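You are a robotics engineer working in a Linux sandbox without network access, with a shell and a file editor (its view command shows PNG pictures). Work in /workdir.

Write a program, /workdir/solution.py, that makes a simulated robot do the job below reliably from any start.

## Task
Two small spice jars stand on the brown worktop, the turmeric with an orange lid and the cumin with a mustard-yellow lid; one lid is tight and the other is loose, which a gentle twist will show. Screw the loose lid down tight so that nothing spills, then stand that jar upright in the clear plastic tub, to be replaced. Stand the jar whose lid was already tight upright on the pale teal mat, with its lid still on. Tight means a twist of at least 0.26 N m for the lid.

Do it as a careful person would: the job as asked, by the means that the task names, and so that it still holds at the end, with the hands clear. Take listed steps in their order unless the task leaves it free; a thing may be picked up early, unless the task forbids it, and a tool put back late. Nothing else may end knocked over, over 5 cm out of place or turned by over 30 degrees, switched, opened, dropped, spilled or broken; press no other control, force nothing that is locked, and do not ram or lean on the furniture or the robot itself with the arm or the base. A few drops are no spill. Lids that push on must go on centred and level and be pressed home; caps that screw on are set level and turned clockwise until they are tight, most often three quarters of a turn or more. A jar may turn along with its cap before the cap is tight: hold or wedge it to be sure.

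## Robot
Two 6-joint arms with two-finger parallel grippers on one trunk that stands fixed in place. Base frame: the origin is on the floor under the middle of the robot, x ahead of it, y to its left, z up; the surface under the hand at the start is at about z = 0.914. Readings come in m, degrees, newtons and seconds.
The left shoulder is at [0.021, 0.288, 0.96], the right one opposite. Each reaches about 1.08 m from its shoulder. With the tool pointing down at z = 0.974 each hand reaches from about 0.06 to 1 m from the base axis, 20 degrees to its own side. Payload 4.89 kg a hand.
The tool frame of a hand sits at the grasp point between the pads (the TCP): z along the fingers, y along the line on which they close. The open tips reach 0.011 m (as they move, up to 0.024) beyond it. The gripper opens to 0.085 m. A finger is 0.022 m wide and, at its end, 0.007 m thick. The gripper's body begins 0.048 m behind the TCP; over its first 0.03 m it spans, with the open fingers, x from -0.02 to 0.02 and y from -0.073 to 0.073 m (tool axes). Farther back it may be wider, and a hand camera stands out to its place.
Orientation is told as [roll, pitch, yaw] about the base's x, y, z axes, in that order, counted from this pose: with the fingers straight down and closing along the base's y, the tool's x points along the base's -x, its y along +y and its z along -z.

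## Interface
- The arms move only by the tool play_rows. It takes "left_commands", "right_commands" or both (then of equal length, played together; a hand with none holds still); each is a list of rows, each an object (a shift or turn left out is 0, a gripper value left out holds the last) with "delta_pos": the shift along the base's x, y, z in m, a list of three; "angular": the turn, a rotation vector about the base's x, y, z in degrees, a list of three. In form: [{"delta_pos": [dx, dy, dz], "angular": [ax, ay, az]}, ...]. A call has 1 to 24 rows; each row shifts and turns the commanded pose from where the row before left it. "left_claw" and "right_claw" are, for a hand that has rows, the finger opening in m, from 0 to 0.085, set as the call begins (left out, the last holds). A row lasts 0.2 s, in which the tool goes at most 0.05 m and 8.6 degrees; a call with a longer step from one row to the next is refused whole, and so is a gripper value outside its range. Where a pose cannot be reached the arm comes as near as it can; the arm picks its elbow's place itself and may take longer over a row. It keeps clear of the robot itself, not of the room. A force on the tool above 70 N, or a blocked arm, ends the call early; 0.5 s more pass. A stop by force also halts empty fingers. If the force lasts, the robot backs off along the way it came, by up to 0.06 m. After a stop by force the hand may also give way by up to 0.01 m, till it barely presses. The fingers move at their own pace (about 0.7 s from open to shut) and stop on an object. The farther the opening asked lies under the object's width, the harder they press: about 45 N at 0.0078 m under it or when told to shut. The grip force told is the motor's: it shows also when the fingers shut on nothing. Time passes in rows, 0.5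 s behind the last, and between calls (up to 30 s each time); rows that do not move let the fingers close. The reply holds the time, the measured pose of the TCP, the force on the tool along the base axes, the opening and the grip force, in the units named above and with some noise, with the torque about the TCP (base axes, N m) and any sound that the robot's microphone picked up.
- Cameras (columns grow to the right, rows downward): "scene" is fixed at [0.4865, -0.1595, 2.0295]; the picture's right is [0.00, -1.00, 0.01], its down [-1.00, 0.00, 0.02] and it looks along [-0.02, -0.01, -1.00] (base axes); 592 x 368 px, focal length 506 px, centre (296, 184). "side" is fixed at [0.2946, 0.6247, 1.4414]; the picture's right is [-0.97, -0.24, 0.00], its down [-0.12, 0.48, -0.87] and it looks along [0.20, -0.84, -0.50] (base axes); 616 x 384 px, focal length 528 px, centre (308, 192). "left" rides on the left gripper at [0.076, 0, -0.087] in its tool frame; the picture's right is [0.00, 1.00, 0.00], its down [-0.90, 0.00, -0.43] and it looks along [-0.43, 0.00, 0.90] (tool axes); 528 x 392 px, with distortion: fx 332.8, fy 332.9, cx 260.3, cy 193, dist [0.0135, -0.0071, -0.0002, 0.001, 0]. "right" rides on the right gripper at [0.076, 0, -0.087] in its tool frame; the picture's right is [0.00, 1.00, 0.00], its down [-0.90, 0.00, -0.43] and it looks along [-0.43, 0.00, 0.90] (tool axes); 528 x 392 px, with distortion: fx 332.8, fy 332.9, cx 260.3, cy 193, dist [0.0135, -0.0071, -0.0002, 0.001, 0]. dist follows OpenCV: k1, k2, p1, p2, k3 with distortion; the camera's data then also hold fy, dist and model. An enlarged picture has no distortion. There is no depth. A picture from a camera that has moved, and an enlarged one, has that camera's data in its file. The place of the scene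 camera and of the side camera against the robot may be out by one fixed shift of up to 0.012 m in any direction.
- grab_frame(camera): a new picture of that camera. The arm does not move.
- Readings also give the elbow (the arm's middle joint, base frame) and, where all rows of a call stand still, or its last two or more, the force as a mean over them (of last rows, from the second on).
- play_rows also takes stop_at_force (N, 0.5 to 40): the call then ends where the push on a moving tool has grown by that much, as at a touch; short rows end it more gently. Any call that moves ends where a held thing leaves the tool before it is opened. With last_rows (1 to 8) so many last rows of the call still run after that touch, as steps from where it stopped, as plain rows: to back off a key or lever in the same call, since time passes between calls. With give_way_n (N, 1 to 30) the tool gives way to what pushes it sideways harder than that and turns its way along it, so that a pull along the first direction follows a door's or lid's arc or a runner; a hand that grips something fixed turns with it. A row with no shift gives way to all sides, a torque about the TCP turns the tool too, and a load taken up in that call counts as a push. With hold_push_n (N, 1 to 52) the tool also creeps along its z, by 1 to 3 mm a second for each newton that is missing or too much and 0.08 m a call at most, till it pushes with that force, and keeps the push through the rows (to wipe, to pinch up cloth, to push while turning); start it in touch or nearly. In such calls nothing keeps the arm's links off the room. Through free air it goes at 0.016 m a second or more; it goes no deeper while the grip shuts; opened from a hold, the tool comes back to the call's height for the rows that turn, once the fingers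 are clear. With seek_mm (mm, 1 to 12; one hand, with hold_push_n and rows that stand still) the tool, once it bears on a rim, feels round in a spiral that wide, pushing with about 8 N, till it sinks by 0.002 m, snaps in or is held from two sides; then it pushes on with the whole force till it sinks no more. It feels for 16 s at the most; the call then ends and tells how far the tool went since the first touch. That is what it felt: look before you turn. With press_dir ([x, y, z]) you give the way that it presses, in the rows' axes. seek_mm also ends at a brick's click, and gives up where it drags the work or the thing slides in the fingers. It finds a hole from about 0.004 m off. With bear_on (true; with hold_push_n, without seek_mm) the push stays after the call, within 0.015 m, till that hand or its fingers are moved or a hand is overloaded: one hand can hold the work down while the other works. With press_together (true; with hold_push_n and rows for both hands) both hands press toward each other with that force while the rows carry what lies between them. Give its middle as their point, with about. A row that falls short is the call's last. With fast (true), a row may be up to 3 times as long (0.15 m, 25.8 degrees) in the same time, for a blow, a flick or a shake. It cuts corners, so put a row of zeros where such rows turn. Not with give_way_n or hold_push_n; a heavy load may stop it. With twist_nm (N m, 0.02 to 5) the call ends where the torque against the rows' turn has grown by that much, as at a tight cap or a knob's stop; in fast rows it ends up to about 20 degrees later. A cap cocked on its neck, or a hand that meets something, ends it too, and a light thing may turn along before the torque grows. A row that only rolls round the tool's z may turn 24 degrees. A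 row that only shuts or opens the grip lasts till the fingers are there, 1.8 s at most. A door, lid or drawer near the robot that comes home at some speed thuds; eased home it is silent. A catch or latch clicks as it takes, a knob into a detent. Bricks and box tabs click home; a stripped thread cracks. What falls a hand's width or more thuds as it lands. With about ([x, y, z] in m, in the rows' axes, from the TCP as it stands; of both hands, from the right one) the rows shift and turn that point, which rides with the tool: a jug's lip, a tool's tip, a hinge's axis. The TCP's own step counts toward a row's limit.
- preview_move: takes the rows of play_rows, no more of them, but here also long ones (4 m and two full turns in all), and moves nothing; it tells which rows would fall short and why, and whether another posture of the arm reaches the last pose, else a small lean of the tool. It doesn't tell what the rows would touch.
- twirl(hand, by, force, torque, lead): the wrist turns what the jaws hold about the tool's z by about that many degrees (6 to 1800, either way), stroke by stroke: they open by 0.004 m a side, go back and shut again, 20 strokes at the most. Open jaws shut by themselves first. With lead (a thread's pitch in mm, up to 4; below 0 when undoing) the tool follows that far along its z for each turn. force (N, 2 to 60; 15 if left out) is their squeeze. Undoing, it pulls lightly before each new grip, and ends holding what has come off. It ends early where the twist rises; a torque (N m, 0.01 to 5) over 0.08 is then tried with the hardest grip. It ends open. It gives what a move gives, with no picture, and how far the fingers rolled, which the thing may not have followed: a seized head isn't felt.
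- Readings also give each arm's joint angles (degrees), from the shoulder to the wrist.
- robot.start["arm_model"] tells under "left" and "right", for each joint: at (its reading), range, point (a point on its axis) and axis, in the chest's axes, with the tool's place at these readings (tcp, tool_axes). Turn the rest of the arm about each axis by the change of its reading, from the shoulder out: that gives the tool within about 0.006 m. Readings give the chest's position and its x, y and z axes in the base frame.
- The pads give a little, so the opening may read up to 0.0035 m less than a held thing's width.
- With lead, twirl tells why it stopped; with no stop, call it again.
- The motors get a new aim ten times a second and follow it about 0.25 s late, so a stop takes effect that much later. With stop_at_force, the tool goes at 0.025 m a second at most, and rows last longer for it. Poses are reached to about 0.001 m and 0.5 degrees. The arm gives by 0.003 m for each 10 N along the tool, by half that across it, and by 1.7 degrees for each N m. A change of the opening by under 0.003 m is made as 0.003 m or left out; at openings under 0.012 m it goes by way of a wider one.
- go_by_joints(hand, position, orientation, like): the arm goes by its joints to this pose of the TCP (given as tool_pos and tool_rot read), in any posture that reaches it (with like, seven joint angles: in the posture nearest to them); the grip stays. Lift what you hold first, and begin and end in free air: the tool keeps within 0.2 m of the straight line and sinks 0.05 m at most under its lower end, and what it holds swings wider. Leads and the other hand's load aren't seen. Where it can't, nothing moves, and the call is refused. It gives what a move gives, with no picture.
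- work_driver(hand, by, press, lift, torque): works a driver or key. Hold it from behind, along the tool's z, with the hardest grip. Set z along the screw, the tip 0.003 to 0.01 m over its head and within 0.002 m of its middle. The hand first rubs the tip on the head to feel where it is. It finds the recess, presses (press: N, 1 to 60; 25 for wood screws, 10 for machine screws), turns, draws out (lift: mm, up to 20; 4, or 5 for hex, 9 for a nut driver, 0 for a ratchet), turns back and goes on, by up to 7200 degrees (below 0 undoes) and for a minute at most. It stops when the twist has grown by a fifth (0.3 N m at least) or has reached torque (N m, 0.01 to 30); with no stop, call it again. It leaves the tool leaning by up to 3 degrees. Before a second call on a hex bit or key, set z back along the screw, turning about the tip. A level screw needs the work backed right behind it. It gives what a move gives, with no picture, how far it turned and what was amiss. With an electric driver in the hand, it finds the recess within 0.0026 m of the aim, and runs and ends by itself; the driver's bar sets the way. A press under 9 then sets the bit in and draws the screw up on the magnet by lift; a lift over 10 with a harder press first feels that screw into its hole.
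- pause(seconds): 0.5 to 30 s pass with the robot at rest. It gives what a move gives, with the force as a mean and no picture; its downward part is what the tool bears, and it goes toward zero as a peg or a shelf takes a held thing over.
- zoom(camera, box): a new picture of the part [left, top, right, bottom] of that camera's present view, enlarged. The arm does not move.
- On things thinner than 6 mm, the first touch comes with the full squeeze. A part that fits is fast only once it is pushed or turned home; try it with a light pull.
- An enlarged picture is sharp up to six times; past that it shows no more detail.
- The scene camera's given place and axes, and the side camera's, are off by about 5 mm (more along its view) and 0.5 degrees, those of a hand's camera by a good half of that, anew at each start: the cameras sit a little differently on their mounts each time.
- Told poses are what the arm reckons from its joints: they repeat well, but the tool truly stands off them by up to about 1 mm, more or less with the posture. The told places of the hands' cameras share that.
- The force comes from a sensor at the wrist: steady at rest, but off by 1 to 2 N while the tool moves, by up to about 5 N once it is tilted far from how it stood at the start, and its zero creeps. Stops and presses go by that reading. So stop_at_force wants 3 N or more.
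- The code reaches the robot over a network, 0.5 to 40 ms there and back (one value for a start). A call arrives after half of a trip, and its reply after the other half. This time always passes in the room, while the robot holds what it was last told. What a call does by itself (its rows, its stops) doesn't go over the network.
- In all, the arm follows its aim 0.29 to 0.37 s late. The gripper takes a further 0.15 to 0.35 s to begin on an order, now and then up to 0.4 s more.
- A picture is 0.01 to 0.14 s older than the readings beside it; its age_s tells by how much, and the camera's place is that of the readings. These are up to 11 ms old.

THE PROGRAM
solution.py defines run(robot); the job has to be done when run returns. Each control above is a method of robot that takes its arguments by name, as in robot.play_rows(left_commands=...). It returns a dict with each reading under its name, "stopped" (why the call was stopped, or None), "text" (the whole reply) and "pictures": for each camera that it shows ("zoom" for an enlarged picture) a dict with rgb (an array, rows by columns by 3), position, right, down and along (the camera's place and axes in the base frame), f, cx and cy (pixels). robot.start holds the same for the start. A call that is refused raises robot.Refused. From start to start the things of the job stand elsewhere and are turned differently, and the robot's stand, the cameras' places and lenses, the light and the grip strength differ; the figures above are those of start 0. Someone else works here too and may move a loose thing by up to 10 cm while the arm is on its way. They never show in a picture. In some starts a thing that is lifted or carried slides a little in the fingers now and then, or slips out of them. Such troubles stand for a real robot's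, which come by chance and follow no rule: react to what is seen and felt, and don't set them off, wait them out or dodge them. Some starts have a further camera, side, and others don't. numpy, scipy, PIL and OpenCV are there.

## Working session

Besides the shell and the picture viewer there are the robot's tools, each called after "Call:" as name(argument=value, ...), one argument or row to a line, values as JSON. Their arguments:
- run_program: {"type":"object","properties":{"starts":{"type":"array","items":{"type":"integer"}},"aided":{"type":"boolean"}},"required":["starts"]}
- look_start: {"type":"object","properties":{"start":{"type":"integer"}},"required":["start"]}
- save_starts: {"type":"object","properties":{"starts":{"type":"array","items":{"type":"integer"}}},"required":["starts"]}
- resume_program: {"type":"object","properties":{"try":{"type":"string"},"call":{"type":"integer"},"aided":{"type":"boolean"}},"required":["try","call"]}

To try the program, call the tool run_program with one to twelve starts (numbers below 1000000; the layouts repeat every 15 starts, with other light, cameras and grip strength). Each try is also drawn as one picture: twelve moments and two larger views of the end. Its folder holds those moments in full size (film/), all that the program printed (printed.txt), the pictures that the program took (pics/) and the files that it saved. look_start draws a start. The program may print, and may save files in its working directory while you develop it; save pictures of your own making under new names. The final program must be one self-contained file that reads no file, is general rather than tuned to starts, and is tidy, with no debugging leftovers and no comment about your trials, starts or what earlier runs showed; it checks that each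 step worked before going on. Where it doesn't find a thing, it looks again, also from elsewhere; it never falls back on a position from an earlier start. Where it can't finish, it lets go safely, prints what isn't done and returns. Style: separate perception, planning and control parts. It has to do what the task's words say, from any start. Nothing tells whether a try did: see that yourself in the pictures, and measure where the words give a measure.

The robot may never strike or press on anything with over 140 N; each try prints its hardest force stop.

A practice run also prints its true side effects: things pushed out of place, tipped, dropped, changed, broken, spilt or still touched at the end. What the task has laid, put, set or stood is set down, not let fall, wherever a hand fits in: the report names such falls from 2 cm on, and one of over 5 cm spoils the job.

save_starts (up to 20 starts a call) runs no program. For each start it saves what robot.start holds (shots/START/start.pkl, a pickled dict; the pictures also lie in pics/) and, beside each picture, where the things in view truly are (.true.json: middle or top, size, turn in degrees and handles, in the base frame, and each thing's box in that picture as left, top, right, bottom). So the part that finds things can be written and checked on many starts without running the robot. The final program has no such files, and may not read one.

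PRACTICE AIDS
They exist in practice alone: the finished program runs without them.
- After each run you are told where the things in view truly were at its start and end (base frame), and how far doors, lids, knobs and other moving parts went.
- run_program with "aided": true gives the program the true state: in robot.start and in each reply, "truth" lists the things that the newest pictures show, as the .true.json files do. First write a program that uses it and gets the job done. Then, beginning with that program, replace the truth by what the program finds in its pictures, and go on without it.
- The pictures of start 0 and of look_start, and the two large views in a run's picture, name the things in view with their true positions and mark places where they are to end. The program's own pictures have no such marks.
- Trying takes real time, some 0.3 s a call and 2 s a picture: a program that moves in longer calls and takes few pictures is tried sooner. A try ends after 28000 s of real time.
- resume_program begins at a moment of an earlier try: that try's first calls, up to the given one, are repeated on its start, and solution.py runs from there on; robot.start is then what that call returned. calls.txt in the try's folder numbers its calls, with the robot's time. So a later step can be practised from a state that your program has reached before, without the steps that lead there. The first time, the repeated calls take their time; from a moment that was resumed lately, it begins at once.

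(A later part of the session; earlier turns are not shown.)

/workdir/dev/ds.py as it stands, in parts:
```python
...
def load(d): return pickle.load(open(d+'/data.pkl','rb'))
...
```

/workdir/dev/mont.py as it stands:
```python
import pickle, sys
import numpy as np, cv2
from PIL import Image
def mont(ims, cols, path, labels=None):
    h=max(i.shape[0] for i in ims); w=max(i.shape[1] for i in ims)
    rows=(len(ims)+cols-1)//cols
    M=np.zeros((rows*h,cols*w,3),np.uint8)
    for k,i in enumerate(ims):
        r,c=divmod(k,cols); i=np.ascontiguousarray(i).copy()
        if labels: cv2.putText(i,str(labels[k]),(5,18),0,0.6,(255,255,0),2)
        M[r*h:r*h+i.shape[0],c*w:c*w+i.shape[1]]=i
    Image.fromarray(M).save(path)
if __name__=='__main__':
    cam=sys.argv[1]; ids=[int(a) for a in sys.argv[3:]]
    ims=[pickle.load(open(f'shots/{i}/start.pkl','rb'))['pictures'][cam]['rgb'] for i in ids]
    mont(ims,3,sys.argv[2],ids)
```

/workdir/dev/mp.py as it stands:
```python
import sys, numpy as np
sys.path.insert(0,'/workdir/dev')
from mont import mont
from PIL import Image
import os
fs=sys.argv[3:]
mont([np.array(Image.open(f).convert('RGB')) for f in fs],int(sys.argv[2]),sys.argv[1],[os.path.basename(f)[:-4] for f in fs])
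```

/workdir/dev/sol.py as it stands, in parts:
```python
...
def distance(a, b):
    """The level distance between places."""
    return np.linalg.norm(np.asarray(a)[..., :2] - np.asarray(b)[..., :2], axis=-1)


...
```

```bash
cd /workdir; cat src/2_plan.py; cat dev/tail.py; cat dev/mk.sh dev/build.sh
```

```text
# ======================================================================================
# Planning
# ======================================================================================

FRONT_LANE = 0.09        # behind the front edge: where the hand travels sideways
BACK_ZONE = 0.17         # behind the front edge: where tall things may overhang
WORK_INSET = 0.045       # behind the front edge: where the left hand can reach a jar from the side
WORK_LEFTMOST = 0.072    # further left, the left arm would have to fold up too tightly
LONGEST_LEG = 0.07       # between two looks at a carried jar
SIDE_HEADING = -20       # of the left hand's fingers as they hold a jar


def top_down(yaw):
    """Tool axes with the fingers straight down; at yaw 0 the camera is on the robot's side."""
    return Rotation.from_euler("z", yaw, degrees=True).as_matrix() @ np.diag([-1.0, 1.0, -1.0])


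def from_side():
    """Tool axes with the fingers nearly level, closing level, and the camera on top."""
    along = np.append(heading(SIDE_HEADING) * np.cos(np.radians(3)), -np.sin(np.radians(3)))
    across = np.append(heading(SIDE_HEADING - 90), 0)
    return np.column_stack([np.cross(across, along), across, along])


def room_from_other(world, colour, places):
    other = world.other_lid(colour)
    return np.full(np.shape(places)[:-1], np.inf) if other is None else distance(places, other)


def hand_yaw(world, colour, place, opening, preferred=0.0, blocked=()):
    """The yaw at which the right hand keeps clear of the other jar and of the clutter."""
    fingers = np.array([(0, side * (opening / 2 + out)) for side in (-1, 1) for out in (0.005, 0.022)])
    housing = np.array([(0, -0.073), (0, 0.073), (0.06, 0), (-0.095, -0.025), (-0.095, 0.025)])
    room = clearance_from(world.clutter())

    def merit(yaw):
        low = room_from_other(world, colour, place[:2] + turned(fingers, yaw)).min()
        high = min(room[cell_of(point)] for point in place[:2] + turned(housing, yaw))
        tried = any(abs(yaw - bad) < 25 for bad in blocked)
        return 3 * min(low, 0.045) + min(high, 0.03) - 0.0003 * abs(yaw - preferred) - tried

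    return max(range(-70, 71, 5), key=merit)


def work_spot(world, colour):
    """A place at the front edge, left of the tub, with room for both hands; and the hand's yaw."""
    row = cell_of([world.edge + WORK_INSET, 0])[0]
    places = GRID[row]
    merit = (np.minimum(room_from_other(world, colour, places), 0.11)
             + 1.5 * np.minimum(world.tub.gap(places), 0.09)
             + 0.7 * np.minimum(clearance_from(world.clutter())[row], 0.10)
             - 0.05 * np.abs(places[:, 1] - world.tub.centre[1]))
    usable = world.bare[row] & ~world.mat[row] & (places[:, 1] > world.tub.centre[1]) & (places[:, 1] < WORK_LEFTMOST)
    return places[np.argmax(np.where(usable, merit, -np.inf))], SIDE_HEADING


def tub_spot(world, colour):
    """The middle of the tub, with the fingers opening along its length."""
    return world.tub.centre, world.tub.yaw


def mat_spot(world, colour):
    """A place well on the mat, clear of what stands there, on the side away from the wall."""
    inside = clearance_from(~world.mat)
    merit = (4 * np.minimum(inside, 0.044)
             + np.minimum(clearance_from(world.clutter()), 0.08)
             + np.minimum(world.tub.gap(GRID), 0.06)
             + np.minimum(room_from_other(world, colour, GRID), 0.09)
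             + 0.5 * GRID[..., 1])
    return GRID[best_cell(np.where(inside > JAR_RADIUS + 2 * CELL, merit, -np.inf))], 0.0


def cheapest_path(cost, start, goal):
    """The cells of the cheapest way over the grid (A*; no cell costs less than one)."""
    steps = [(i, j, np.hypot(i, j)) for i in (-1, 0, 1) for j in (-1, 0, 1) if i or j]
    ahead = (distance(GRID, GRID[goal]) / CELL).tolist()
    rows, columns = cost.shape
    cost = cost.tolist()
    came_from, queue = {}, [(0.0, 0.0, start, start)]
    while goal not in came_from:
        _, spent, cell, parent = heapq.heappop(queue)
        if cell in came_from:
            continue
        came_from[cell] = parent
        for di, dj, length in steps:
            i, j = cell[0] + di, cell[1] + dj
            if 0 <= i < rows and 0 <= j < columns and (i, j) not in came_from:
                total = spent + length * cost[i][j]
                heapq.heappush(queue, (total + ahead[i][j], total, (i, j), cell))
    path = [goal]
    while path[-1] != start:
        path.append(came_from[path[-1]])
    return path[::-1]


def carry_route(world, colour, start, goal):
    """Short legs for a carried jar, each as x, y and the height of the highest thing under it.

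    The jar keeps low over the bare top wherever it can, so that a slip does no harm, and it
    changes height only on the spot.
    """
    gap, depth = world.tub.gap(GRID), GRID[..., 0] - world.edge
    heights = np.where(clearance_from(world.mat) < JAR_RADIUS + 0.015, MAT_Z, TABLE_Z)
    within_tub = world.tub.gap(start) < 0 and world.tub.gap(goal) < 0
    over_rim = (gap < JAR_RADIUS + 0.014) & (not within_tub)
    heights[gap < 0] = TUB_FLOOR_Z
    heights[over_rim] = TABLE_Z + TUB_HEIGHT + 0.004

    cost = 1 + 4.0 * over_rim + 50 * np.maximum(depth - BACK_ZONE, 0)
    for room, wanted, least in ((room_from_other(world, colour, GRID), 0.10, 0.062),
                                (clearance_from(world.clutter()), 0.085, 0.024), (depth, 0.055, 0.025)):
        cost += 60 * np.clip(1 - room / wanted, 0, 2) ** 2 + 200 * (room < least)
    cells = cheapest_path(cost, cell_of(start), cell_of(goal))
    points = np.array([start[:2]] + [GRID[cell] for cell in cells[1:-1]] + [goal[:2]])
    levels = [max(heights[a], heights[b]) for a, b in zip(cells, cells[1:] or cells)]

    legs, first = [], 0
    for last in range(1, len(levels) + 1):
        if last == len(levels) or levels[last] != levels[first]:
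            corners = cv2.approxPolyDP(points[first:last + 1].astype(np.float32), CELL, False).reshape(-1, 2).astype(float)
            legs.append(np.append(points[first], levels[first]))
            for a, b in zip(corners, corners[1:]):
                count = int(np.ceil(distance(a, b) / LONGEST_LEG))
                legs += [np.append(a + (b - a) * (k + 1) / count, levels[first]) for k in range(count)]
            first = last
    return legs


def travel_route(world, start, goal):
    """Corners for the empty right hand, which goes into and out of the back zone only straight and low."""
    lane = world.edge + FRONT_LANE
    if distance(start, goal) < 0.05:
        return [goal]
    leave = [np.array([lane, start[1], start[2]])] if start[0] > lane + 0.04 else []
    enter = [np.array([lane, goal[1], goal[2]])] if goal[0] > lane + 0.04 else []
    return leave + enter + [goal]


def viewpoints(world, near_y):
    """Places for the right hand from which to look over the worktop, the likeliest first."""
    first = float(np.clip(near_y, -0.32, 0.05))
    along = sorted((-0.32, -0.22, -0.12, -0.03, 0.07), key=lambda y: abs(y - first))
    return [np.array([world.edge + inset, y, TABLE_Z + rise])
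            for inset, rise, ys in ((FRONT_LANE, 0.27, [first] + along[1:]), (0.02, 0.29, along), (0.12, 0.20, along[:3]))
            for y in ys]




# ---------------- dev only
import sys as _sys, pickle as _pk, traceback as _tb, time as _time
class _Proxy:
    def __init__(s, r):
        s.r=r; s.start=r.start; s.Refused=r.Refused; s.f=open('log.txt','w'); s.n=0; s.pics=[]; s.last=dict(r.start); s.tr={}
        s.truth(r.start)
    def truth(s,o):
        out=''
        J=[t for t in o.get('truth',[]) if t['name']=='spice jar']; L=[t for t in o.get('truth',[]) if t['name']=='lid' and t['size'][0]<.05]
        for t in sorted(J,key=lambda t:t['centre'][1]): out+=' J%s t%d'%(t['centre'],t['tilt'])
        for t in o.get('truth',[]):
            if 'centre' in t and t['name'] not in('lid','spice jar'):
                if t['name'] in s.tr and np.abs(np.subtract(s.tr[t['name']],t['centre'])).max()>.003: out+=' MOVED %s %s->%s'%(t['name'],s.tr[t['name']],t['centre'])
                s.tr[t['name']]=t['centre']
        return out
    def __getattr__(s,name):
        def call(**k):
            o=getattr(s.r,name)(**k); s.n+=1; s.last.update(o); l=s.last
            st=[f.name for f in _tb.extract_stack() if f.name not in('call','play','move','go','run','_run','do','<module>','<lambda>')][-4:]
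            h='left' if 'left_commands' in k or k.get('hand')=='left' or k.get('camera')=='left' else 'right'
            snd=[x for x in o['text'].split('\n') if 'sound' in x or 'heard' in x]
            if name=='grab_frame':
                s.pics.append((s.n,'/'.join(st),k['camera'],o['pictures'][k['camera']],o.get('truth',[]),{a:b for a,b in l.items() if a not in('pictures','truth','text','arm_model')}))
                s.f.write('%d pic %s%s\n'%(s.n,'/'.join(st),s.truth(o)))
            else: s.f.write('%d %.1f %s %s %s y%.0f w%.4f g%.0f F%s T%.2f %s %s%s\n'%(s.n,l['t'],'/'.join(st),h[0],l[h+'_tool_pos'],l[h+'_tool_rot'][2],l[h+'_width'],l[h+'_grip_force'],l[h+'_wrist_force'],l[h+'_ft_torque'][2],('STOP '+o['stopped'][:110]) if o['stopped'] else '',snd or '',s.truth(o)))
            s.f.flush(); return o
        return call
_run=run
def run(robot):
    p=_Proxy(robot)
    def wrap(cls,name,fmt):
        f=getattr(cls,name)
        def g(self,*a,**k):
            r=f(self,*a,**k); p.f.write('   > '+fmt(self,r)+'\n'); return r
        setattr(cls,name,g)
    wrap(World,'update',lambda w,r:'seen %s %s tub %s'%(sorted(r),{c[0]:v.round(4).tolist() for c,v in w.lids.items()},w.tub and np.r_[w.tub.centre,w.tub.yaw].round(3).tolist()))
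    wrap(Job,'rim_depth',lambda j,r:'rim %s'%(None if r is None else round(r*1000,1)))
    wrap(Job,'calibrate_camera',lambda j,r:'eye %s'%(j.right.eye_error*1000).round(1))
    if '_hook' in globals(): _hook(p)
    try: _run(p)
    finally:
        print('calls',p.n,'pics',len(p.pics),'t',p.last['t'],'cpu',round(_time.process_time()))
        _pk.dump([(n,st,c,{**pic,'rgb':None},tr,rd) for n,st,c,pic,tr,rd in p.pics],open('meta.pkl','wb'))
cd /workdir; sh dev/build.sh; cat dev/sol.py dev/tail.py $1 > solution.py; python -c "import ast;ast.parse(open('solution.py').read())"
cd /workdir; cat src/[0-9]_*.py > ${1:-dev/sol.py}
```

```bash
cd /workdir; cat src/3_control.py
```

```text
# ======================================================================================
# Control
# ======================================================================================

# Heights of the tool above a jar's foot, and of the empty hand above the worktop.
BODY_GRIP = 0.071
LID_GRIP = 0.107
SIDE_GRIP = 0.033
HOVER_Z = TABLE_Z + 0.141
CARRY_CLEARANCE = 0.014
SIDE_STANDOFF = 0.08

# Finger openings.
OPEN, ROUND_JAR, ROUND_LID, SQUEEZE = 0.085, 0.07, 0.056, 0.03

# Twists in N m, and the yaws between which the right hand turns a lid.
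GENTLE_TWIST, TIGHT_TWIST = 0.15, 0.40
STROKE_START, STROKE_END = 100, -100

# Where the left hand turns from pointing down to pointing ahead, in which posture, and where it waits.
LEFT_BEFORE_TURN = np.array([0.33, 0.28, 1.17])
LEFT_AFTER_TURN = np.array([0.32, 0.14, 1.05])
LEFT_STANDBY = np.array([0.28, 0.13, 1.05])
LEFT_POSTURE = [41, 17, 0, 126, 53, -111, 0]


class Unfinished(Exception):
    """A step of the job cannot be done."""


class Hand:
    """One arm with its gripper and its camera."""

    def __init__(self, robot, side, readings):
        self.robot, self.side, self.readings = robot, side, readings
        self.eye_error = np.zeros(3)

    def _reading(self, name):
        return np.array(self.readings[f"{self.side}_{name}"], float)

    @property
    def position(self):
        return self._reading("tool_pos")

    @property
    def axes(self):
        return Rotation.from_euler("xyz", self._reading("tool_rot"), degrees=True).as_matrix() @ top_down(0)

    @property
    def yaw(self):
        return float(self._reading("tool_rot")[2])

    @property
    def width(self):
        return float(self._reading("width"))

    @property
    def twist(self):
        """The torque with which a lid resists being turned clockwise."""
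        return float(self._reading("ft_torque")[2])

    def play(self, rows, claw=None, **options):
        """Play rows; return whether they all ran."""
        if claw is not None:
            options[f"{self.side}_claw"] = claw
        for first in range(0, len(rows), 24):
            reply = self.robot.play_rows(**{f"{self.side}_commands": rows[first:first + 24]}, **options)
            self.readings.update(reply)
            if reply["stopped"]:
                return False
        return True

    def move(self, position, axes=None, claw=None, step=0.04, guard=None):
        """Move straight to a pose, stopping at a push of guard newtons; return whether it got there."""
        shift = position - self.position
        turn = np.zeros(3) if axes is None else Rotation.from_matrix(axes @ self.axes.T).as_rotvec(degrees=True)
        count = int(max(1, np.ceil(np.linalg.norm(shift) / step), np.ceil(np.linalg.norm(turn) / 8)))
        rows = [{"delta_pos": (shift / count).tolist(), "angular": (turn / count).tolist()}] * count + [{}]
        options = {} if guard is None else {"stop_at_force": guard}
        return self.play(rows, claw, **options) and np.linalg.norm(position - self.position) < 0.006

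    def go(self, position, axes=None, **options):
        """A move through free air, which has to succeed."""
        if not self.move(position, axes, **options):
            raise Unfinished(f"the {self.side} hand did not get to {np.round(position, 3).tolist()}")

    def go_by_joints(self, position, axes, like):
        orientation = Rotation.from_matrix(axes @ top_down(0)).as_euler("xyz", degrees=True)
        self.readings.update(self.robot.go_by_joints(hand=self.side, position=position.tolist(),
                                                     orientation=orientation.tolist(), like=like))
        if np.linalg.norm(position - self.position) > 0.01:
            raise Unfinished(f"the {self.side} arm did not get into its posture")

    def grip(self, opening):
        self.play([{}], opening)

    def holds(self, radius):
        return abs(self.width - (2 * radius - 0.001)) < 0.003

    def screw(self, degrees, count, settle=0, **options):
        """Turn clockwise in count rows of so many degrees, sinking with the thread."""
        row = {"angular": [0, 0, -degrees], "delta_pos": [0, 0, -THREAD_PITCH * degrees / 360]}
        return self.play([row] * count + [{}] * settle, **options)

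    def look(self, holding=False):
        picture = self.robot.grab_frame(camera=self.side)["pictures"][self.side]
        in_the_way = finger_bodies(self.position, self.axes, self.width)
        if holding:
            in_the_way.append(jar_body(self.position + [0, 0, JAR_HEIGHT - BODY_GRIP], 0.004))
        return View(picture, self.axes @ self.eye_error, in_the_way)


class Job:
    """The steps of the job, each checked by sight or feel before the next."""

    def __init__(self, robot):
        readings = dict(robot.start)
        self.left, self.right = Hand(robot, "left", readings), Hand(robot, "right", readings)
        self.world = None
        self.view, self.seen = None, set()
        self.held = None
        self.refuge = None
        self.left_at_jar = False
        self.to_do = ["tighten the loose lid", "stand that jar in the tub", "stand the other jar on the mat"]

    # ---- the job --------------------------------------------------------------------

    def do(self):
        self.left.go(LEFT_BEFORE_TURN, top_down(0), claw=ROUND_JAR)
        self.left.go_by_joints(LEFT_AFTER_TURN, from_side(), LEFT_POSTURE)
        self.left.go(LEFT_STANDBY, from_side())
        self.survey()
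        loose = self.tighten_loose_lid()
        tight = other_colour(loose)
        placings = {self.to_do[1]: (loose, tub_spot, self.world.in_tub), self.to_do[2]: (tight, mat_spot, self.world.on_mat)}
        self.to_do = list(placings)
        for _ in range(3):
            for step in list(self.to_do):
                self.place(*placings[step])
                self.to_do.remove(step)
            self.look_over_result()
            self.to_do = [step for step, (colour, _, is_there) in placings.items() if not is_there(self.world.lids[colour])]
            if not self.to_do:
                print(f"Done: the {loose} lid was loose and is tight; its jar is in the tub, the {tight} one on the mat.")
                return
        raise Unfinished("the jars do not stay in their places")

    def survey(self):
        """Find the worktop's front edge, the tub, the mat and both jars."""
        for x, y in ((0.42, -0.27), (0.36, -0.2), (0.33, -0.3)):
            self.right.go(np.array([x, y, TABLE_Z + 0.31]), top_down(0), claw=OPEN)
            view = self.right.look()
            edge = find_front_edge(view)
            if edge is not None:
                break
        else:
            raise Unfinished("the worktop's front edge is not to be seen")
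        self.world = World(edge)
        self.world.update(view)
        self.find_tub_and_mat()
        self.search(lambda: len(self.world.lids) == 2, 0.0, "a jar")

    def tighten_loose_lid(self):
        """Try the lids, the one that sits higher first, and tighten the loose one; return its colour."""
        front, back = sorted(COLOURS, key=lambda colour: self.world.lids[colour][0])
        self.hover(front)
        self.calibrate_camera(front, (-35, 35))
        heights = {colour: self.hover(colour)[2] for colour in (front, back)}
        for colour in sorted(COLOURS, key=heights.get, reverse=True):
            self.hold_from_side(colour)
            zero = self.grip_lid(colour)
            is_loose = not self.twist_until(zero + GENTLE_TWIST, 1.0, 8)
            if is_loose:
                self.tighten(colour, zero)
            self.right.grip(ROUND_JAR)
            self.rise()
            self.withdraw_left()
            if is_loose:
                return colour
        raise Unfinished("neither lid gives to a gentle twist")

    def place(self, colour, spot, is_there):
        for _ in range(3):
            if spot is mat_spot:
                self.find_tub_and_mat()
            self.bring(colour, spot)
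            if is_there(self.world.lids[colour]):
                return
        raise Unfinished(f"the {colour} jar does not stand where it should")

    def look_over_result(self):
        """With the hand lifted clear, see afresh where both jars and the tub stand."""
        middle = np.mean([lid[1] for lid in self.world.lids.values()])
        self.world.lids.clear()
        self.search(lambda: len(self.world.lids) == 2, middle, "a jar")

    def let_go(self):
        """Set down what is held and take both hands clear."""
        if self.held:
            self.right.move(at_height(self.refuge, self.right.position[2]), step=0.02, guard=8)
            self.lower(TABLE_Z + BODY_GRIP)
            self.held = None
        if self.world is not None:
            self.right.grip(ROUND_JAR)
            self.rise()
            self.withdraw_left()

    # ---- looking --------------------------------------------------------------------

    def look(self):
        self.view = self.right.look(holding=self.held is not None)
        self.seen = self.world.update(self.view, self.held)

    def search(self, found, near_y, what):
        """Look from one place after another until found() holds."""
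        for place in viewpoints(self.world, near_y):
            if self.travel(place, 0, OPEN):
                self.look()
                if found():
                    return
        raise Unfinished(f"{what} is not to be found")

    def find_tub_and_mat(self):
        if self.world.tub is None:
            self.search(lambda: "tub" in self.seen, -0.25, "the tub")
        self.search(lambda: self.world.update_mat(self.view), self.world.tub.centre[1] - 0.08, "the mat")

    def hover(self, colour, blocked=None):
        """Bring the open hand right above a jar, wherever it stands now; return its lid's top."""
        blocked = [] if blocked is None else blocked
        for _ in range(8):
            lid = self.world.lids[colour]
            yaw = hand_yaw(self.world, colour, lid, ROUND_JAR, blocked=blocked)
            if not self.travel(at_height(lid, HOVER_Z + self.world.surface_under(lid) - TABLE_Z), yaw, ROUND_JAR):
                blocked.append(yaw)
            self.look()
            if colour not in self.seen:
                self.search(lambda: colour in self.seen, lid[1], f"the {colour} jar")
            elif distance(self.world.lids[colour], self.right.position) < 0.01:
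                return self.world.lids[colour]
        raise Unfinished(f"the hand does not get above the {colour} jar")

    def calibrate_camera(self, colour, yaws):
        """See a lid from two yaws, which tells how the camera sits off its told place."""
        sightings = []
        for yaw in yaws:
            self.turn_to(yaw)
            lid = find_lid(self.right.look(), colour)
            if lid is None:
                return
            sightings.append((lid, self.right.axes))
        error = self.right.eye_error + eye_offset(sightings)
        if np.linalg.norm(error) < 0.011:
            self.right.eye_error = error

    # ---- moving the empty hands -----------------------------------------------------

    def guard_for(self, *places):
        """A force stop for moves that come near the tall things at the back."""
        return 7 if max(place[0] for place in places) > self.world.edge + BACK_ZONE else None

    def rise(self):
        if self.right.position[2] < HOVER_Z - 0.003:
            self.right.go(at_height(self.right.position, HOVER_Z + 0.004), step=0.02)

    def travel(self, goal, yaw, opening):
        """Take the empty right hand to a place above the jars; return whether nothing was in its way."""
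        self.rise()
        for corner in travel_route(self.world, self.right.position, goal):
            start = self.right.position
            guard = self.guard_for(start, corner)
            leaving = corner[0] < start[0] - 0.03 and guard is not None
            if not self.right.move(corner, None if leaving else top_down(yaw), None if leaving else opening, guard=guard):
                self.right.move(start, guard=15)
                return False
        return True

    def turn_to(self, yaw):
        """Turn the right hand on the spot, by way of yaw 0."""
        place = self.right.position
        for angle in ([0] if abs(yaw - self.right.yaw) > 150 else []) + [yaw]:
            self.right.go(place, top_down(angle), guard=self.guard_for(place))

    def withdraw_left(self):
        if self.left_at_jar:
            self.left.grip(OPEN)
            self.left.go(self.left.position - SIDE_STANDOFF * from_side()[:, 2], step=0.02)
            self.left.go(LEFT_STANDBY, claw=ROUND_JAR)
            self.left_at_jar = False

    # ---- carrying a jar -------------------------------------------------------------

    def bring(self, colour, spot):
        """Carry a jar to spot(world, colour), taking it anew whenever it slides or slips."""
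        for _ in range(8):
            arrived = self.carry(colour, spot, self.pick(colour))
            where = self.right.position
            self.right.grip(ROUND_JAR)
            self.held = None
            self.world.lids[colour] = at_height(where, TABLE_Z + JAR_HEIGHT)
            if arrived and distance(self.hover(colour), where) < 0.012:
                return
        raise Unfinished(f"the {colour} jar does not stay in the fingers")

    def rim_depth(self, colour):
        return lid_rim(self.view, colour, self.right.position, self.right.axes)

    def pick(self, colour):
        """Grip a jar's body from above; return how deep its lid's rim lies between the fingers."""
        blocked = []
        for _ in range(5):
            lid = self.hover(colour, blocked)
            if not self.right.move(at_height(lid, self.world.surface_under(lid) + BODY_GRIP), step=0.01, guard=6):
                blocked.append(self.right.yaw)
                continue
            self.view = self.right.look()
            rim = self.rim_depth(colour)
            if rim is not None and abs(rim - (BODY_GRIP + LID_HEIGHT - JAR_HEIGHT)) < 0.008:
                self.right.grip(SQUEEZE)
                if self.right.holds(JAR_RADIUS):
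                    self.held, self.refuge = colour, lid
                    return rim
                self.right.grip(ROUND_JAR)
        raise Unfinished(f"the {colour} jar could not be gripped")

    def surroundings(self, colour):
        other = self.world.other_lid(colour)
        return np.concatenate([self.world.tub.centre, np.zeros(2) if other is None else other[:2]])

    def carry(self, colour, spot, first_rim):
        """Carry the held jar, looking at it after each leg, and set it down; return whether at the spot."""
        planned_for, legs, slide = None, [], 0.0
        for _ in range(60):
            if planned_for is None or np.abs(self.surroundings(colour) - planned_for).max() > 0.005:
                planned_for = self.surroundings(colour)
                goal, final_yaw = spot(self.world, colour)
                legs = carry_route(self.world, colour, self.right.position, goal)
            if not legs:
                break
            target = legs[0] + [0, 0, CARRY_CLEARANCE + BODY_GRIP + slide]
            start = self.right.position
            if abs(target[2] - start[2]) > 0.004:
                free = self.right.move(at_height(start, target[2]), step=0.015)
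            elif distance(legs.pop(0), start) > 0.002:
                yaw = hand_yaw(self.world, colour, target, self.right.width, final_yaw)
                free = self.right.move(target, top_down(yaw), step=0.02, guard=self.guard_for(start, target))
            else:
                continue

            self.look()
            rim = self.rim_depth(colour)
            if rim is None or self.right.width < 2 * LID_RADIUS - 0.005:
                return False
            slide = rim - first_rim
            here = self.right.position
            if self.world.tub.gap(here) > JAR_RADIUS + 0.008:
                self.refuge = here
                if (slide > 0.008 and distance(here, goal) > 0.004) or not free:
                    self.lower(self.world.surface_under(here) + BODY_GRIP + slide)
                    return False
            elif not free:
                break

        sees_spot = spot is not tub_spot or "tub" in self.seen or self.right.position[2] < HOVER_Z - 0.03
        if not legs and sees_spot:
            height = self.right.position[2]
            if self.lower(self.world.surface_under(goal) + BODY_GRIP + slide):
                return True
            self.right.move(at_height(self.right.position, height), step=0.015)
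        self.right.move(at_height(self.refuge, self.right.position[2]), step=0.02, guard=8)
        self.lower(self.world.surface_under(self.refuge) + BODY_GRIP + slide)
        return False

    def lower(self, expected_z):
        """Lower the held jar until it bears on something; return whether at about the expected height."""
        for _ in range(2):
            self.right.move(at_height(self.right.position, expected_z - 0.014), step=0.005, guard=4)
            if self.right.position[2] < expected_z + 0.005:
                break
        return self.right.position[2] < expected_z + 0.015

    # ---- twisting a lid -------------------------------------------------------------

    def still_at(self, colour, lid):
        self.look()
        return colour in self.seen and distance(self.world.lids[colour], lid) < 0.006

    def hold_from_side(self, colour):
        """Stand a jar at the front edge and hold it there with the left hand."""
        for _ in range(3):
            self.bring(colour, work_spot)
            lid = self.world.lids[colour]
            grip = at_height(lid, TABLE_Z + SIDE_GRIP)
            self.left.go(grip - SIDE_STANDOFF * from_side()[:, 2], from_side(), claw=ROUND_JAR, step=0.025)
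            if self.still_at(colour, lid):
                self.left_at_jar = True
                if self.left.move(grip, step=0.01, guard=8) and self.still_at(colour, lid):
                    self.left.grip(SQUEEZE)
                    if self.left.holds(JAR_RADIUS):
                        self.calibrate_camera(colour, (SIDE_HEADING, STROKE_START))
                        return
                self.withdraw_left()
            else:
                self.left.go(LEFT_STANDBY)
        raise Unfinished(f"the left hand does not get hold of the {colour} jar")

    def grip_lid(self, colour):
        """Centre on the held jar's lid and grip it; return the torque reading at rest."""
        self.turn_to(STROKE_START)
        for _ in range(3):
            self.look()
            lid = self.world.lids[colour] if colour in self.seen else self.left.position
            if self.right.move(at_height(lid, TABLE_Z + LID_GRIP), claw=ROUND_LID, step=0.01, guard=6):
                zero = self.right.twist
                self.right.grip(SQUEEZE)
                if self.right.holds(LID_RADIUS):
                    return zero
            self.right.grip(ROUND_JAR)
            self.rise()
        raise Unfinished(f"the {colour} lid could not be gripped")

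    def twist_until(self, torque, step, count):
        """Turn the gripped lid in up to count small steps; return whether it came to resist with this torque."""
        for _ in range(count):
            self.right.screw(step, 1, settle=2)
            if self.right.twist >= torque:
                return True
        return False

    def tighten(self, colour, zero):
        """Turn the gripped lid stroke by stroke until it seats, then in small steps until it is tight."""
        for _ in range(6):
            while self.right.yaw > STROKE_END + 9:
                ran_free = self.right.screw(9, int((self.right.yaw - STROKE_END) / 9), twist_nm=GENTLE_TWIST)
                if not ran_free and self.twist_until(zero + TIGHT_TWIST, 2.0, 16):
                    return
            self.right.grip(ROUND_LID)
            zero = self.grip_lid(colour)
        raise Unfinished(f"the {colour} lid does not get tight")


def run(robot):
    job = Job(robot)
    try:
        job.do()
    except (Unfinished, robot.Refused) as trouble:
        print(f"Stopped: {trouble}. Not done: {'; '.join(job.to_do) or 'the last check'}.")
        try:
            job.let_go()
        except (Unfinished, robot.Refused) as more_trouble:
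            print(f"The hands may not be clear: {more_trouble}.")
```

```bash
cd /workdir; P=runs/008_start1/pics; python dev/mp.py /tmp/a.png 3 $P/036_right.png $P/038_right.png $P/040_right.png $P/052_right.png $P/025_right.png $P/033_right.png; python - <<'E'
import pickle
m=pickle.load(open('/workdir/runs/008_start1/meta.pkl','rb'))
for n,st,c,pic,tr,rd in m:
    if 20<n<47:
        print(n,rd['right_tool_pos'],[(t['name'],t.get('centre'),t.get('tilt'),t.get('turn')) for t in tr if t['name'] in('lid','spice jar') and t['size'][0]<.06])
E
cat runs/008_start1/printed.txt; sed -n 30,56p runs/008_start1/calls.txt
```

```text
21 [0.5804, 0.0491, 1.0554] [('spice jar', [0.58, 0.05, 0.964], 0, None), ('spice jar', [0.512, 0.063, 0.964], 0, None), ('lid', [0.58, 0.05, 1.011], 0, None), ('lid', [0.512, 0.063, 1.008], 0, None)]
23 [0.5805, 0.0495, 0.985] [('spice jar', [0.58, 0.05, 0.964], 0, None), ('spice jar', [0.512, 0.063, 0.964], 0, None), ('lid', [0.58, 0.05, 1.011], 0, None), ('lid', [0.512, 0.063, 1.008], 0, None)]
26 [0.5805, 0.0495, 0.9989] [('spice jar', [0.58, 0.049, 0.978], 0, None), ('spice jar', [0.512, 0.063, 0.964], 0, None), ('lid', [0.58, 0.049, 1.025], 0, None), ('lid', [0.512, 0.063, 1.008], 0, None)]
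28 [0.5977, 0.0339, 0.9993] [('spice jar', [0.597, 0.034, 0.978], 0, None), ('spice jar', [0.512, 0.063, 0.964], 0, None), ('lid', [0.597, 0.034, 1.026], 0, None), ('lid', [0.512, 0.063, 1.008], 0, None)]
30 [0.5981, 0.0057, 0.9979] [('spice jar', [0.597, 0.006, 0.977], 0, None), ('spice jar', [0.512, 0.063, 0.964], 0, None), ('lid', [0.598, 0.006, 1.024], 0, None), ('lid', [0.512, 0.063, 1.008], 0, None)]
32 [0.5526, -0.0457, 0.9984] [('spice jar', [0.552, -0.045, 0.978], 0, None), ('spice jar', [0.512, 0.063, 0.964], 0, None), ('lid', [0.552, -0.046, 1.025], 0, None), ('lid', [0.512, 0.063, 1.008], 0, None)]
34 [0.5051, -0.0976, 1.0002] [('spice jar', [0.511, -0.1, 0.964], 0, None), ('spice jar', [0.512, 0.063, 0.964], 0, None), ('lid', [0.505, -0.097, 1.026], 0, None), ('lid', [0.512, 0.063, 1.008], 0, None)]
44 [0.5061, -0.0975, 1.0549] [('spice jar', [0.511, -0.1, 0.964], 0, None), ('spice jar', [0.512, 0.063, 0.964], 0, None), ('lid', [0.512, 0.063, 1.008], 0, None)]
46 [0.5514, -0.0976, 1.1841] [('spice jar', [0.511, -0.1, 0.964], 0, None), ('spice jar', [0.512, 0.063, 0.964], 0, None), ('lid', [0.512, 0.063, 1.008], 0, None)]
Stopped: the orange jar is not to be found. Not done: tighten the loose lid; stand that jar in the tub; stand the other jar on the mat.
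calls 71 pics 29 t 80.6 cpu 4
30 36.8 s grab_frame
31 38.6 s play_rows
32 38.6 s grab_frame
33 40.3 s play_rows
34 40.3 s grab_frame
35 41.4 s play_rows
36 42.4 s play_rows
37 43.5 s play_rows
38 44.6 s play_rows
39 45.6 s play_rows
40 46.6 s play_rows
41 48.1 s play_rows
42 49.6 s play_rows
43 51.1 s play_rows
44 51.1 s grab_frame
45 52.8 s play_rows
46 52.8 s grab_frame
47 54.3 s play_rows
48 54.3 s grab_frame
49 56.3 s play_rows
50 56.3 s grab_frame
51 58.9 s play_rows
52 58.9 s grab_frame
53 61.9 s play_rows
54 61.9 s grab_frame
55 64.1 s play_rows
56 64.1 s grab_frame
```

View /tmp/a.png

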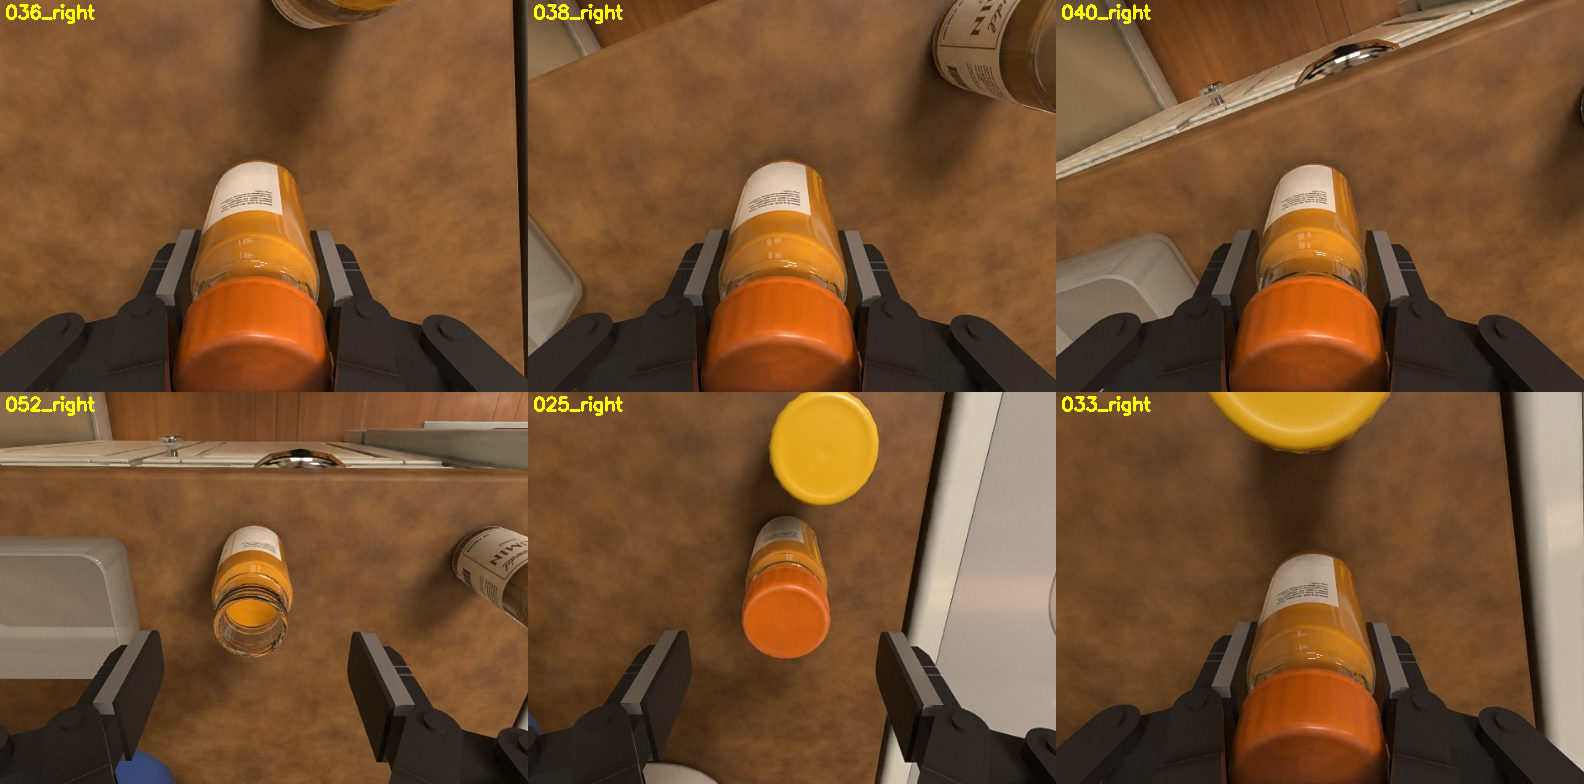

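```bash
cd /workdir; python - <<'E'
import re
p='src/3_control.py'; s=open(p).read()
s=s.replace("BODY_GRIP = 0.071","BODY_GRIP = 0.076")
s=s.replace("if (slide > 0.008 and distance(here, goal) > 0.004) or not free:","if (slide > 0.004 and distance(here, goal) > 0.004) or not free:")
open(p,'w').write(s)
p='dev/tail.py'; s=open(p).read()
s=s.replace("'<module>','<lambda>')][-4:]","'<module>','<lambda>','_run_module_as_main','_run_code','g','main')][-2:]")
s=s.replace("out+=' J%s t%d'%(t['centre'],t['tilt'])","out+=' J%s t%d'%(t['centre'],t['tilt'])\n        out+=' L%s'%[t['centre'][2] for t in sorted(L,key=lambda t:t['centre'][1])] if L else ''")
open(p,'w').write(s)
E
sh dev/mk.sh
```

```text
(no output)
```

Call:
run_program(
  starts=[1,4,6,7],
  aided=true,
)

```text
start 1: the program ran to its end; ended at 186 s after 146 calls; force stops 0; side effects: none; picture: runs/009_start1/film.png
truly, at the start (base frame, m): spice jar middle [0.58, 0.05, 0.964], turned 15.0 degrees; notions tub top [0.54, -0.25, 0.918], turned -94.0 degrees; spice jar middle [0.512, 0.063, 0.964], turned -64.0 degrees; drying mat middle [0.73, -0.455, 0.917], turned -90.0 degrees; lid middle [0.512, 0.063, 1.008], turned -64.0 degrees; pitcher lid middle [0.771, -0.247, 1.171], turned -62.0 degrees; lid middle [0.58, 0.05, 1.011], turned 15.0 degrees; glass jar middle [0.7, -0.412, 1.012], turned -90.0 degrees; notions tub middle [0.54, -0.25, 0.939], turned -90.0 degrees; water pitcher middle [0.762, -0.231, 1.039], turned -62.0 degrees; mixing bowl middle [0.855, -0.472, 1.074], turned -90.0 degrees
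truly, at the end (base frame, m): spice jar middle [0.54, -0.253, 0.968], turned -8.0 degrees; notions tub top [0.54, -0.25, 0.918], turned -94.0 degrees; spice jar middle [0.561, -0.389, 0.97], turned -64.0 degrees; drying mat middle [0.73, -0.455, 0.917], turned -90.0 degrees; lid middle [0.561, -0.389, 1.014], turned -64.0 degrees; lid middle [0.54, -0.253, 1.013], turned 92.0 degrees; pitcher lid middle [0.771, -0.247, 1.171], turned -62.0 degrees; glass jar middle [0.7, -0.412, 1.012], turned -90.0 degrees; notions tub middle [0.54, -0.25, 0.939], turned -90.0 degrees; water pitcher middle [0.762, -0.231, 1.039], turned -62.0 degrees; mixing bowl middle [0.855, -0.472, 1.074], turned -90.0 degrees; cooking pot middle [0.855, -0.472, 0.99], turned -90.0 degrees; coffee machine switch middle [0.815, -0.158, 0.932], turned to -7.0 degrees (shut -7.0, open 7.0); tea towel middle [0.379, 0.363, 0.726], its own corners [[0.366, 0.467, 0.6], [0.371, 0.27, 0.592], [0.396, 0.264, 0.635], [0.395, 0.459, 0.631]], 9% lying open; coffee jug middle [0.871, -0.1, 1.02], turned 180.0 degrees; corner cupboard drawer middle [0.671, -0.403, 0.766], slid to 0.0 (shut 0.0, open 0.38)
truly, parts that move: coffee machine switch turns from -7 (shut) to 7 (open) degrees: -7 at the start, -7 to -7 on the way, -7 at the end; corner cupboard drawer slides from 0 (shut) to 380 (open) mm: 0 at the start, 0 to 0 on the way, 0 at the end; coffee machine lid turns from 0 (shut) to 100 (open) degrees: -0 at the start, -0 to -0 on the way, -0 at the end; pan cupboard drawer slides from 0 (shut) to 380 (open) mm: 0 at the start, 0 to 0 on the way, 0 at the end
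Done: the orange lid was loose and is tight; its jar is in the tub, the yellow one on the mat.
calls 146 pics 51 t 186.4 cpu 11

start 4: the program ran to its end; ended at 186 s after 144 calls; force stops 0; side effects: none; picture: runs/009_start4/film.png
truly, at the start (base frame, m): spice jar middle [0.626, -0.02, 0.964], turned 165.0 degrees; notions tub top [0.59, -0.25, 0.918], turned -94.0 degrees; spice jar middle [0.709, -0.03, 0.964], turned 115.0 degrees; drying mat middle [0.78, -0.455, 0.917], turned -90.0 degrees; lid middle [0.626, -0.02, 1.011], turned 165.0 degrees; lid middle [0.709, -0.03, 1.008], turned 115.0 degrees; notions tub middle [0.59, -0.25, 0.939], turned -90.0 degrees; glass jar middle [0.75, -0.412, 1.012], turned -90.0 degrees; pitcher lid middle [0.821, -0.247, 1.171], turned -62.0 degrees; water pitcher middle [0.812, -0.231, 1.039], turned -62.0 degrees; microwave start button middle [0.722, 0.19, 1.444], slid to -0.0 (shut 0.0, open 0.002); microwave stop button middle [0.722, 0.234, 1.444], slid to -0.0 (shut 0.0, open 0.002)
truly, at the end (base frame, m): spice jar middle [0.593, -0.25, 0.968], turned 145.0 degrees; notions tub top [0.59, -0.25, 0.918], turned -94.0 degrees; spice jar middle [0.61, -0.39, 0.97], turned 105.0 degrees; drying mat middle [0.78, -0.455, 0.917], turned -90.0 degrees; lid middle [0.61, -0.39, 1.014], turned 105.0 degrees; lid middle [0.593, -0.25, 1.013], turned -116.0 degrees; pitcher lid middle [0.821, -0.247, 1.171], turned -62.0 degrees; glass jar middle [0.75, -0.412, 1.012], turned -90.0 degrees; notions tub middle [0.59, -0.25, 0.939], turned -90.0 degrees; water pitcher middle [0.812, -0.231, 1.039], turned -62.0 degrees; mixing bowl middle [0.905, -0.472, 1.074], turned -90.0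 degrees; cooking pot middle [0.905, -0.472, 0.99], turned -90.0 degrees; coffee jug middle [0.921, -0.1, 1.02], turned 180.0 degrees; tea towel middle [0.429, 0.363, 0.726], its own corners [[0.416, 0.467, 0.6], [0.421, 0.27, 0.592], [0.446, 0.264, 0.635], [0.445, 0.459, 0.631]], 9% lying open; corner cupboard drawer middle [0.721, -0.403, 0.766], slid to 0.0 (shut 0.0, open 0.38); coffee machine lid middle [0.988, -0.099, 1.22], turned to -0.0 degrees (shut 0.0, open 100.0)
truly, parts that move: microwave start button slides from 0 (shut) to 2 (open) mm: -0 at the start, -0 to -0 on the way, -0 at the end; microwave stop button slides from 0 (shut) to 2 (open) mm: -0 at the start, -0 to -0 on the way, -0 at the end; coffee machine switch turns from -7 (shut) to 7 (open) degrees: -7 at the start, -7 to -7 on the way, -7 at the end; corner cupboard drawer slides from 0 (shut) to 380 (open) mm: 0 at the start, 0 to 0 on the way, 0 at the end; coffee machine lid turns from 0 (shut) to 100 (open) degrees: -0 at the start, -0 to -0 on the way, -0 at the end; pan cupboard drawer slides from 0 (shut) to 380 (open) mm: 0 at the start, 0 to 0 on the way, 0 at the end; front right burner knob turns from 0 (shut) to -180 (open) degrees: 0 at the start, 0 to 0 on the way, 0 at the end
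Done: the orange lid was loose and is tight; its jar is in the tub, the yellow one on the mat.
calls 144 pics 49 t 186.2 cpu 10

start 6: the program ran to its end; ended at 256 s after 205 calls; force stops 0; side effects: none; picture: runs/009_start6/film.png
truly, at the start (base frame, m): spice jar middle [0.51, -0.036, 0.964], turned 5.0 degrees; notions tub top [0.54, -0.3, 0.918], turned -94.0 degrees; spice jar middle [0.621, -0.046, 0.964], turned 10.0 degrees; drying mat middle [0.73, -0.505, 0.917], turned -90.0 degrees; lid middle [0.51, -0.036, 1.011], turned 5.0 degrees; lid middle [0.621, -0.046, 1.008], turned 10.0 degrees; notions tub middle [0.54, -0.3, 0.939], turned -90.0 degrees; glass jar middle [0.7, -0.462, 1.012], turned -90.0 degrees; microwave start button middle [0.672, 0.14, 1.444], slid to -0.0 (shut 0.0, open 0.002); pitcher lid middle [0.771, -0.297, 1.171], turned -62.0 degrees; microwave stop button middle [0.672, 0.184, 1.444], slid to -0.0 (shut 0.0, open 0.002); water pitcher middle [0.762, -0.281, 1.039], turned -62.0 degrees
truly, at the end (base frame, m): spice jar middle [0.54, -0.301, 0.968], turned -15.0 degrees; spice jar middle [0.563, -0.442, 0.97], turned 20.0 degrees; drying mat middle [0.73, -0.505, 0.917], turned -90.0 degrees; lid middle [0.54, -0.301, 1.013], turned 86.0 degrees; lid middle [0.563, -0.442, 1.014], turned 20.0 degrees; pitcher lid middle [0.771, -0.297, 1.171], turned -62.0 degrees; notions tub middle [0.54, -0.3, 0.939], turned -90.0 degrees; water pitcher middle [0.762, -0.281, 1.039], turned -62.0 degrees; glass jar middle [0.7, -0.462, 1.012], turned -90.0 degrees; coffee machine switch middle [0.815, -0.208, 0.932], turned to -7.0 degrees (shut -7.0, open 7.0); mixing bowl middle [0.855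, -0.522, 1.074], turned -90.0 degrees; tea towel middle [0.379, 0.313, 0.726], its own corners [[0.366, 0.417, 0.6], [0.371, 0.22, 0.592], [0.396, 0.214, 0.635], [0.395, 0.409, 0.631]], 9% lying open; coffee jug middle [0.871, -0.15, 1.02], turned 180.0 degrees; cooking pot middle [0.855, -0.522, 0.99], turned -90.0 degrees; coffee machine lid middle [0.938, -0.149, 1.22], turned to -0.0 degrees (shut 0.0, open 100.0)
truly, parts that move: microwave start button slides from 0 (shut) to 2 (open) mm: -0 at the start, -0 to -0 on the way, -0 at the end; microwave stop button slides from 0 (shut) to 2 (open) mm: -0 at the start, -0 to -0 on the way, -0 at the end; coffee machine switch turns from -7 (shut) to 7 (open) degrees: -7 at the start, -7 to -7 on the way, -7 at the end; coffee machine lid turns from 0 (shut) to 100 (open) degrees: -0 at the start, -0 to -0 on the way, -0 at the end; front right burner knob turns from 0 (shut) to -180 (open) degrees: 0 at the start, 0 to 0 on the way, 0 at the end; pan cupboard drawer slides from 0 (shut) to 380 (open) mm: 0 at the start, 0 to 0 on the way, 0 at the end; corner cupboard drawer slides from 0 (shut) to 380 (open) mm: 0 at the start, 0 to 0 on the way, 0 at the end
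Done: the orange lid was loose and is tight; its jar is in the tub, the yellow one on the mat.
calls 205 pics 68 t 256.3 cpu 14

start 7: the program ran to its end; ended at 172 s after 116 calls; force stops 0; side effects: none; picture: runs/009_start7/film.png
truly, at the start (base frame, m): spice jar middle [0.574, 0.089, 0.964], turned 115.0 degrees; notions tub top [0.54, -0.25, 0.918], turned -94.0 degrees; spice jar middle [0.666, 0.056, 0.964], turned 170.0 degrees; drying mat middle [0.73, -0.455, 0.917], turned -90.0 degrees; notions tub middle [0.54, -0.25, 0.939], turned -90.0 degrees; pitcher lid middle [0.771, -0.247, 1.171], turned -62.0 degrees; lid middle [0.574, 0.089, 1.011], turned 115.0 degrees; water pitcher middle [0.762, -0.231, 1.039], turned -62.0 degrees; glass jar middle [0.7, -0.412, 1.012], turned -90.0 degrees; lid middle [0.666, 0.056, 1.008], turned 170.0 degrees; coffee machine switch middle [0.815, -0.158, 0.932], turned to -7.0 degrees (shut -7.0, open 7.0); mixing bowl middle [0.855, -0.472, 1.074], turned -90.0 degrees; coffee jug middle [0.871, -0.1, 1.02], turned 180.0 degrees
truly, at the end (base frame, m): spice jar middle [0.502, -0.09, 0.964], turned 84.0 degrees; notions tub top [0.54, -0.25, 0.918], turned -94.0 degrees; spice jar middle [0.666, 0.056, 0.964], turned 170.0 degrees; drying mat middle [0.73, -0.455, 0.917], turned -90.0 degrees; lid middle [0.502, -0.09, 1.009], turned -177.0 degrees; notions tub middle [0.54, -0.25, 0.939], turned -90.0 degrees; lid middle [0.666, 0.056, 1.008], turned 170.0 degrees; water pitcher middle [0.762, -0.231, 1.039], turned -62.0 degrees; pitcher lid middle [0.771, -0.247, 1.171], turned -62.0 degrees; pan cupboard drawer middle [0.669, -0.056, 0.764], slid to 0.0 (shut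 0.0, open 0.38); coffee machine switch middle [0.815, -0.158, 0.932], turned to -7.0 degrees (shut -7.0, open 7.0); coffee jug middle [0.871, -0.1, 1.02], turned 180.0 degrees; glass jar middle [0.7, -0.412, 1.012], turned -90.0 degrees; tea towel middle [0.379, 0.363, 0.726], its own corners [[0.366, 0.467, 0.6], [0.371, 0.27, 0.592], [0.396, 0.264, 0.635], [0.395, 0.459, 0.631]], 9% lying open
truly, parts that move: coffee machine switch turns from -7 (shut) to 7 (open) degrees: -7 at the start, -7 to -7 on the way, -7 at the end; corner cupboard drawer slides from 0 (shut) to 380 (open) mm: 0 at the start, 0 to 0 on the way, 0 at the end; coffee machine lid turns from 0 (shut) to 100 (open) degrees: -0 at the start, -0 to -0 on the way, -0 at the end; pan cupboard drawer slides from 0 (shut) to 380 (open) mm: 0 at the start, 0 to 0 on the way, 0 at the end
Stopped: the orange jar could not be gripped. Not done: stand that jar in the tub; stand the other jar on the mat.
calls 116 pics 36 t 171.7 cpu 10
```

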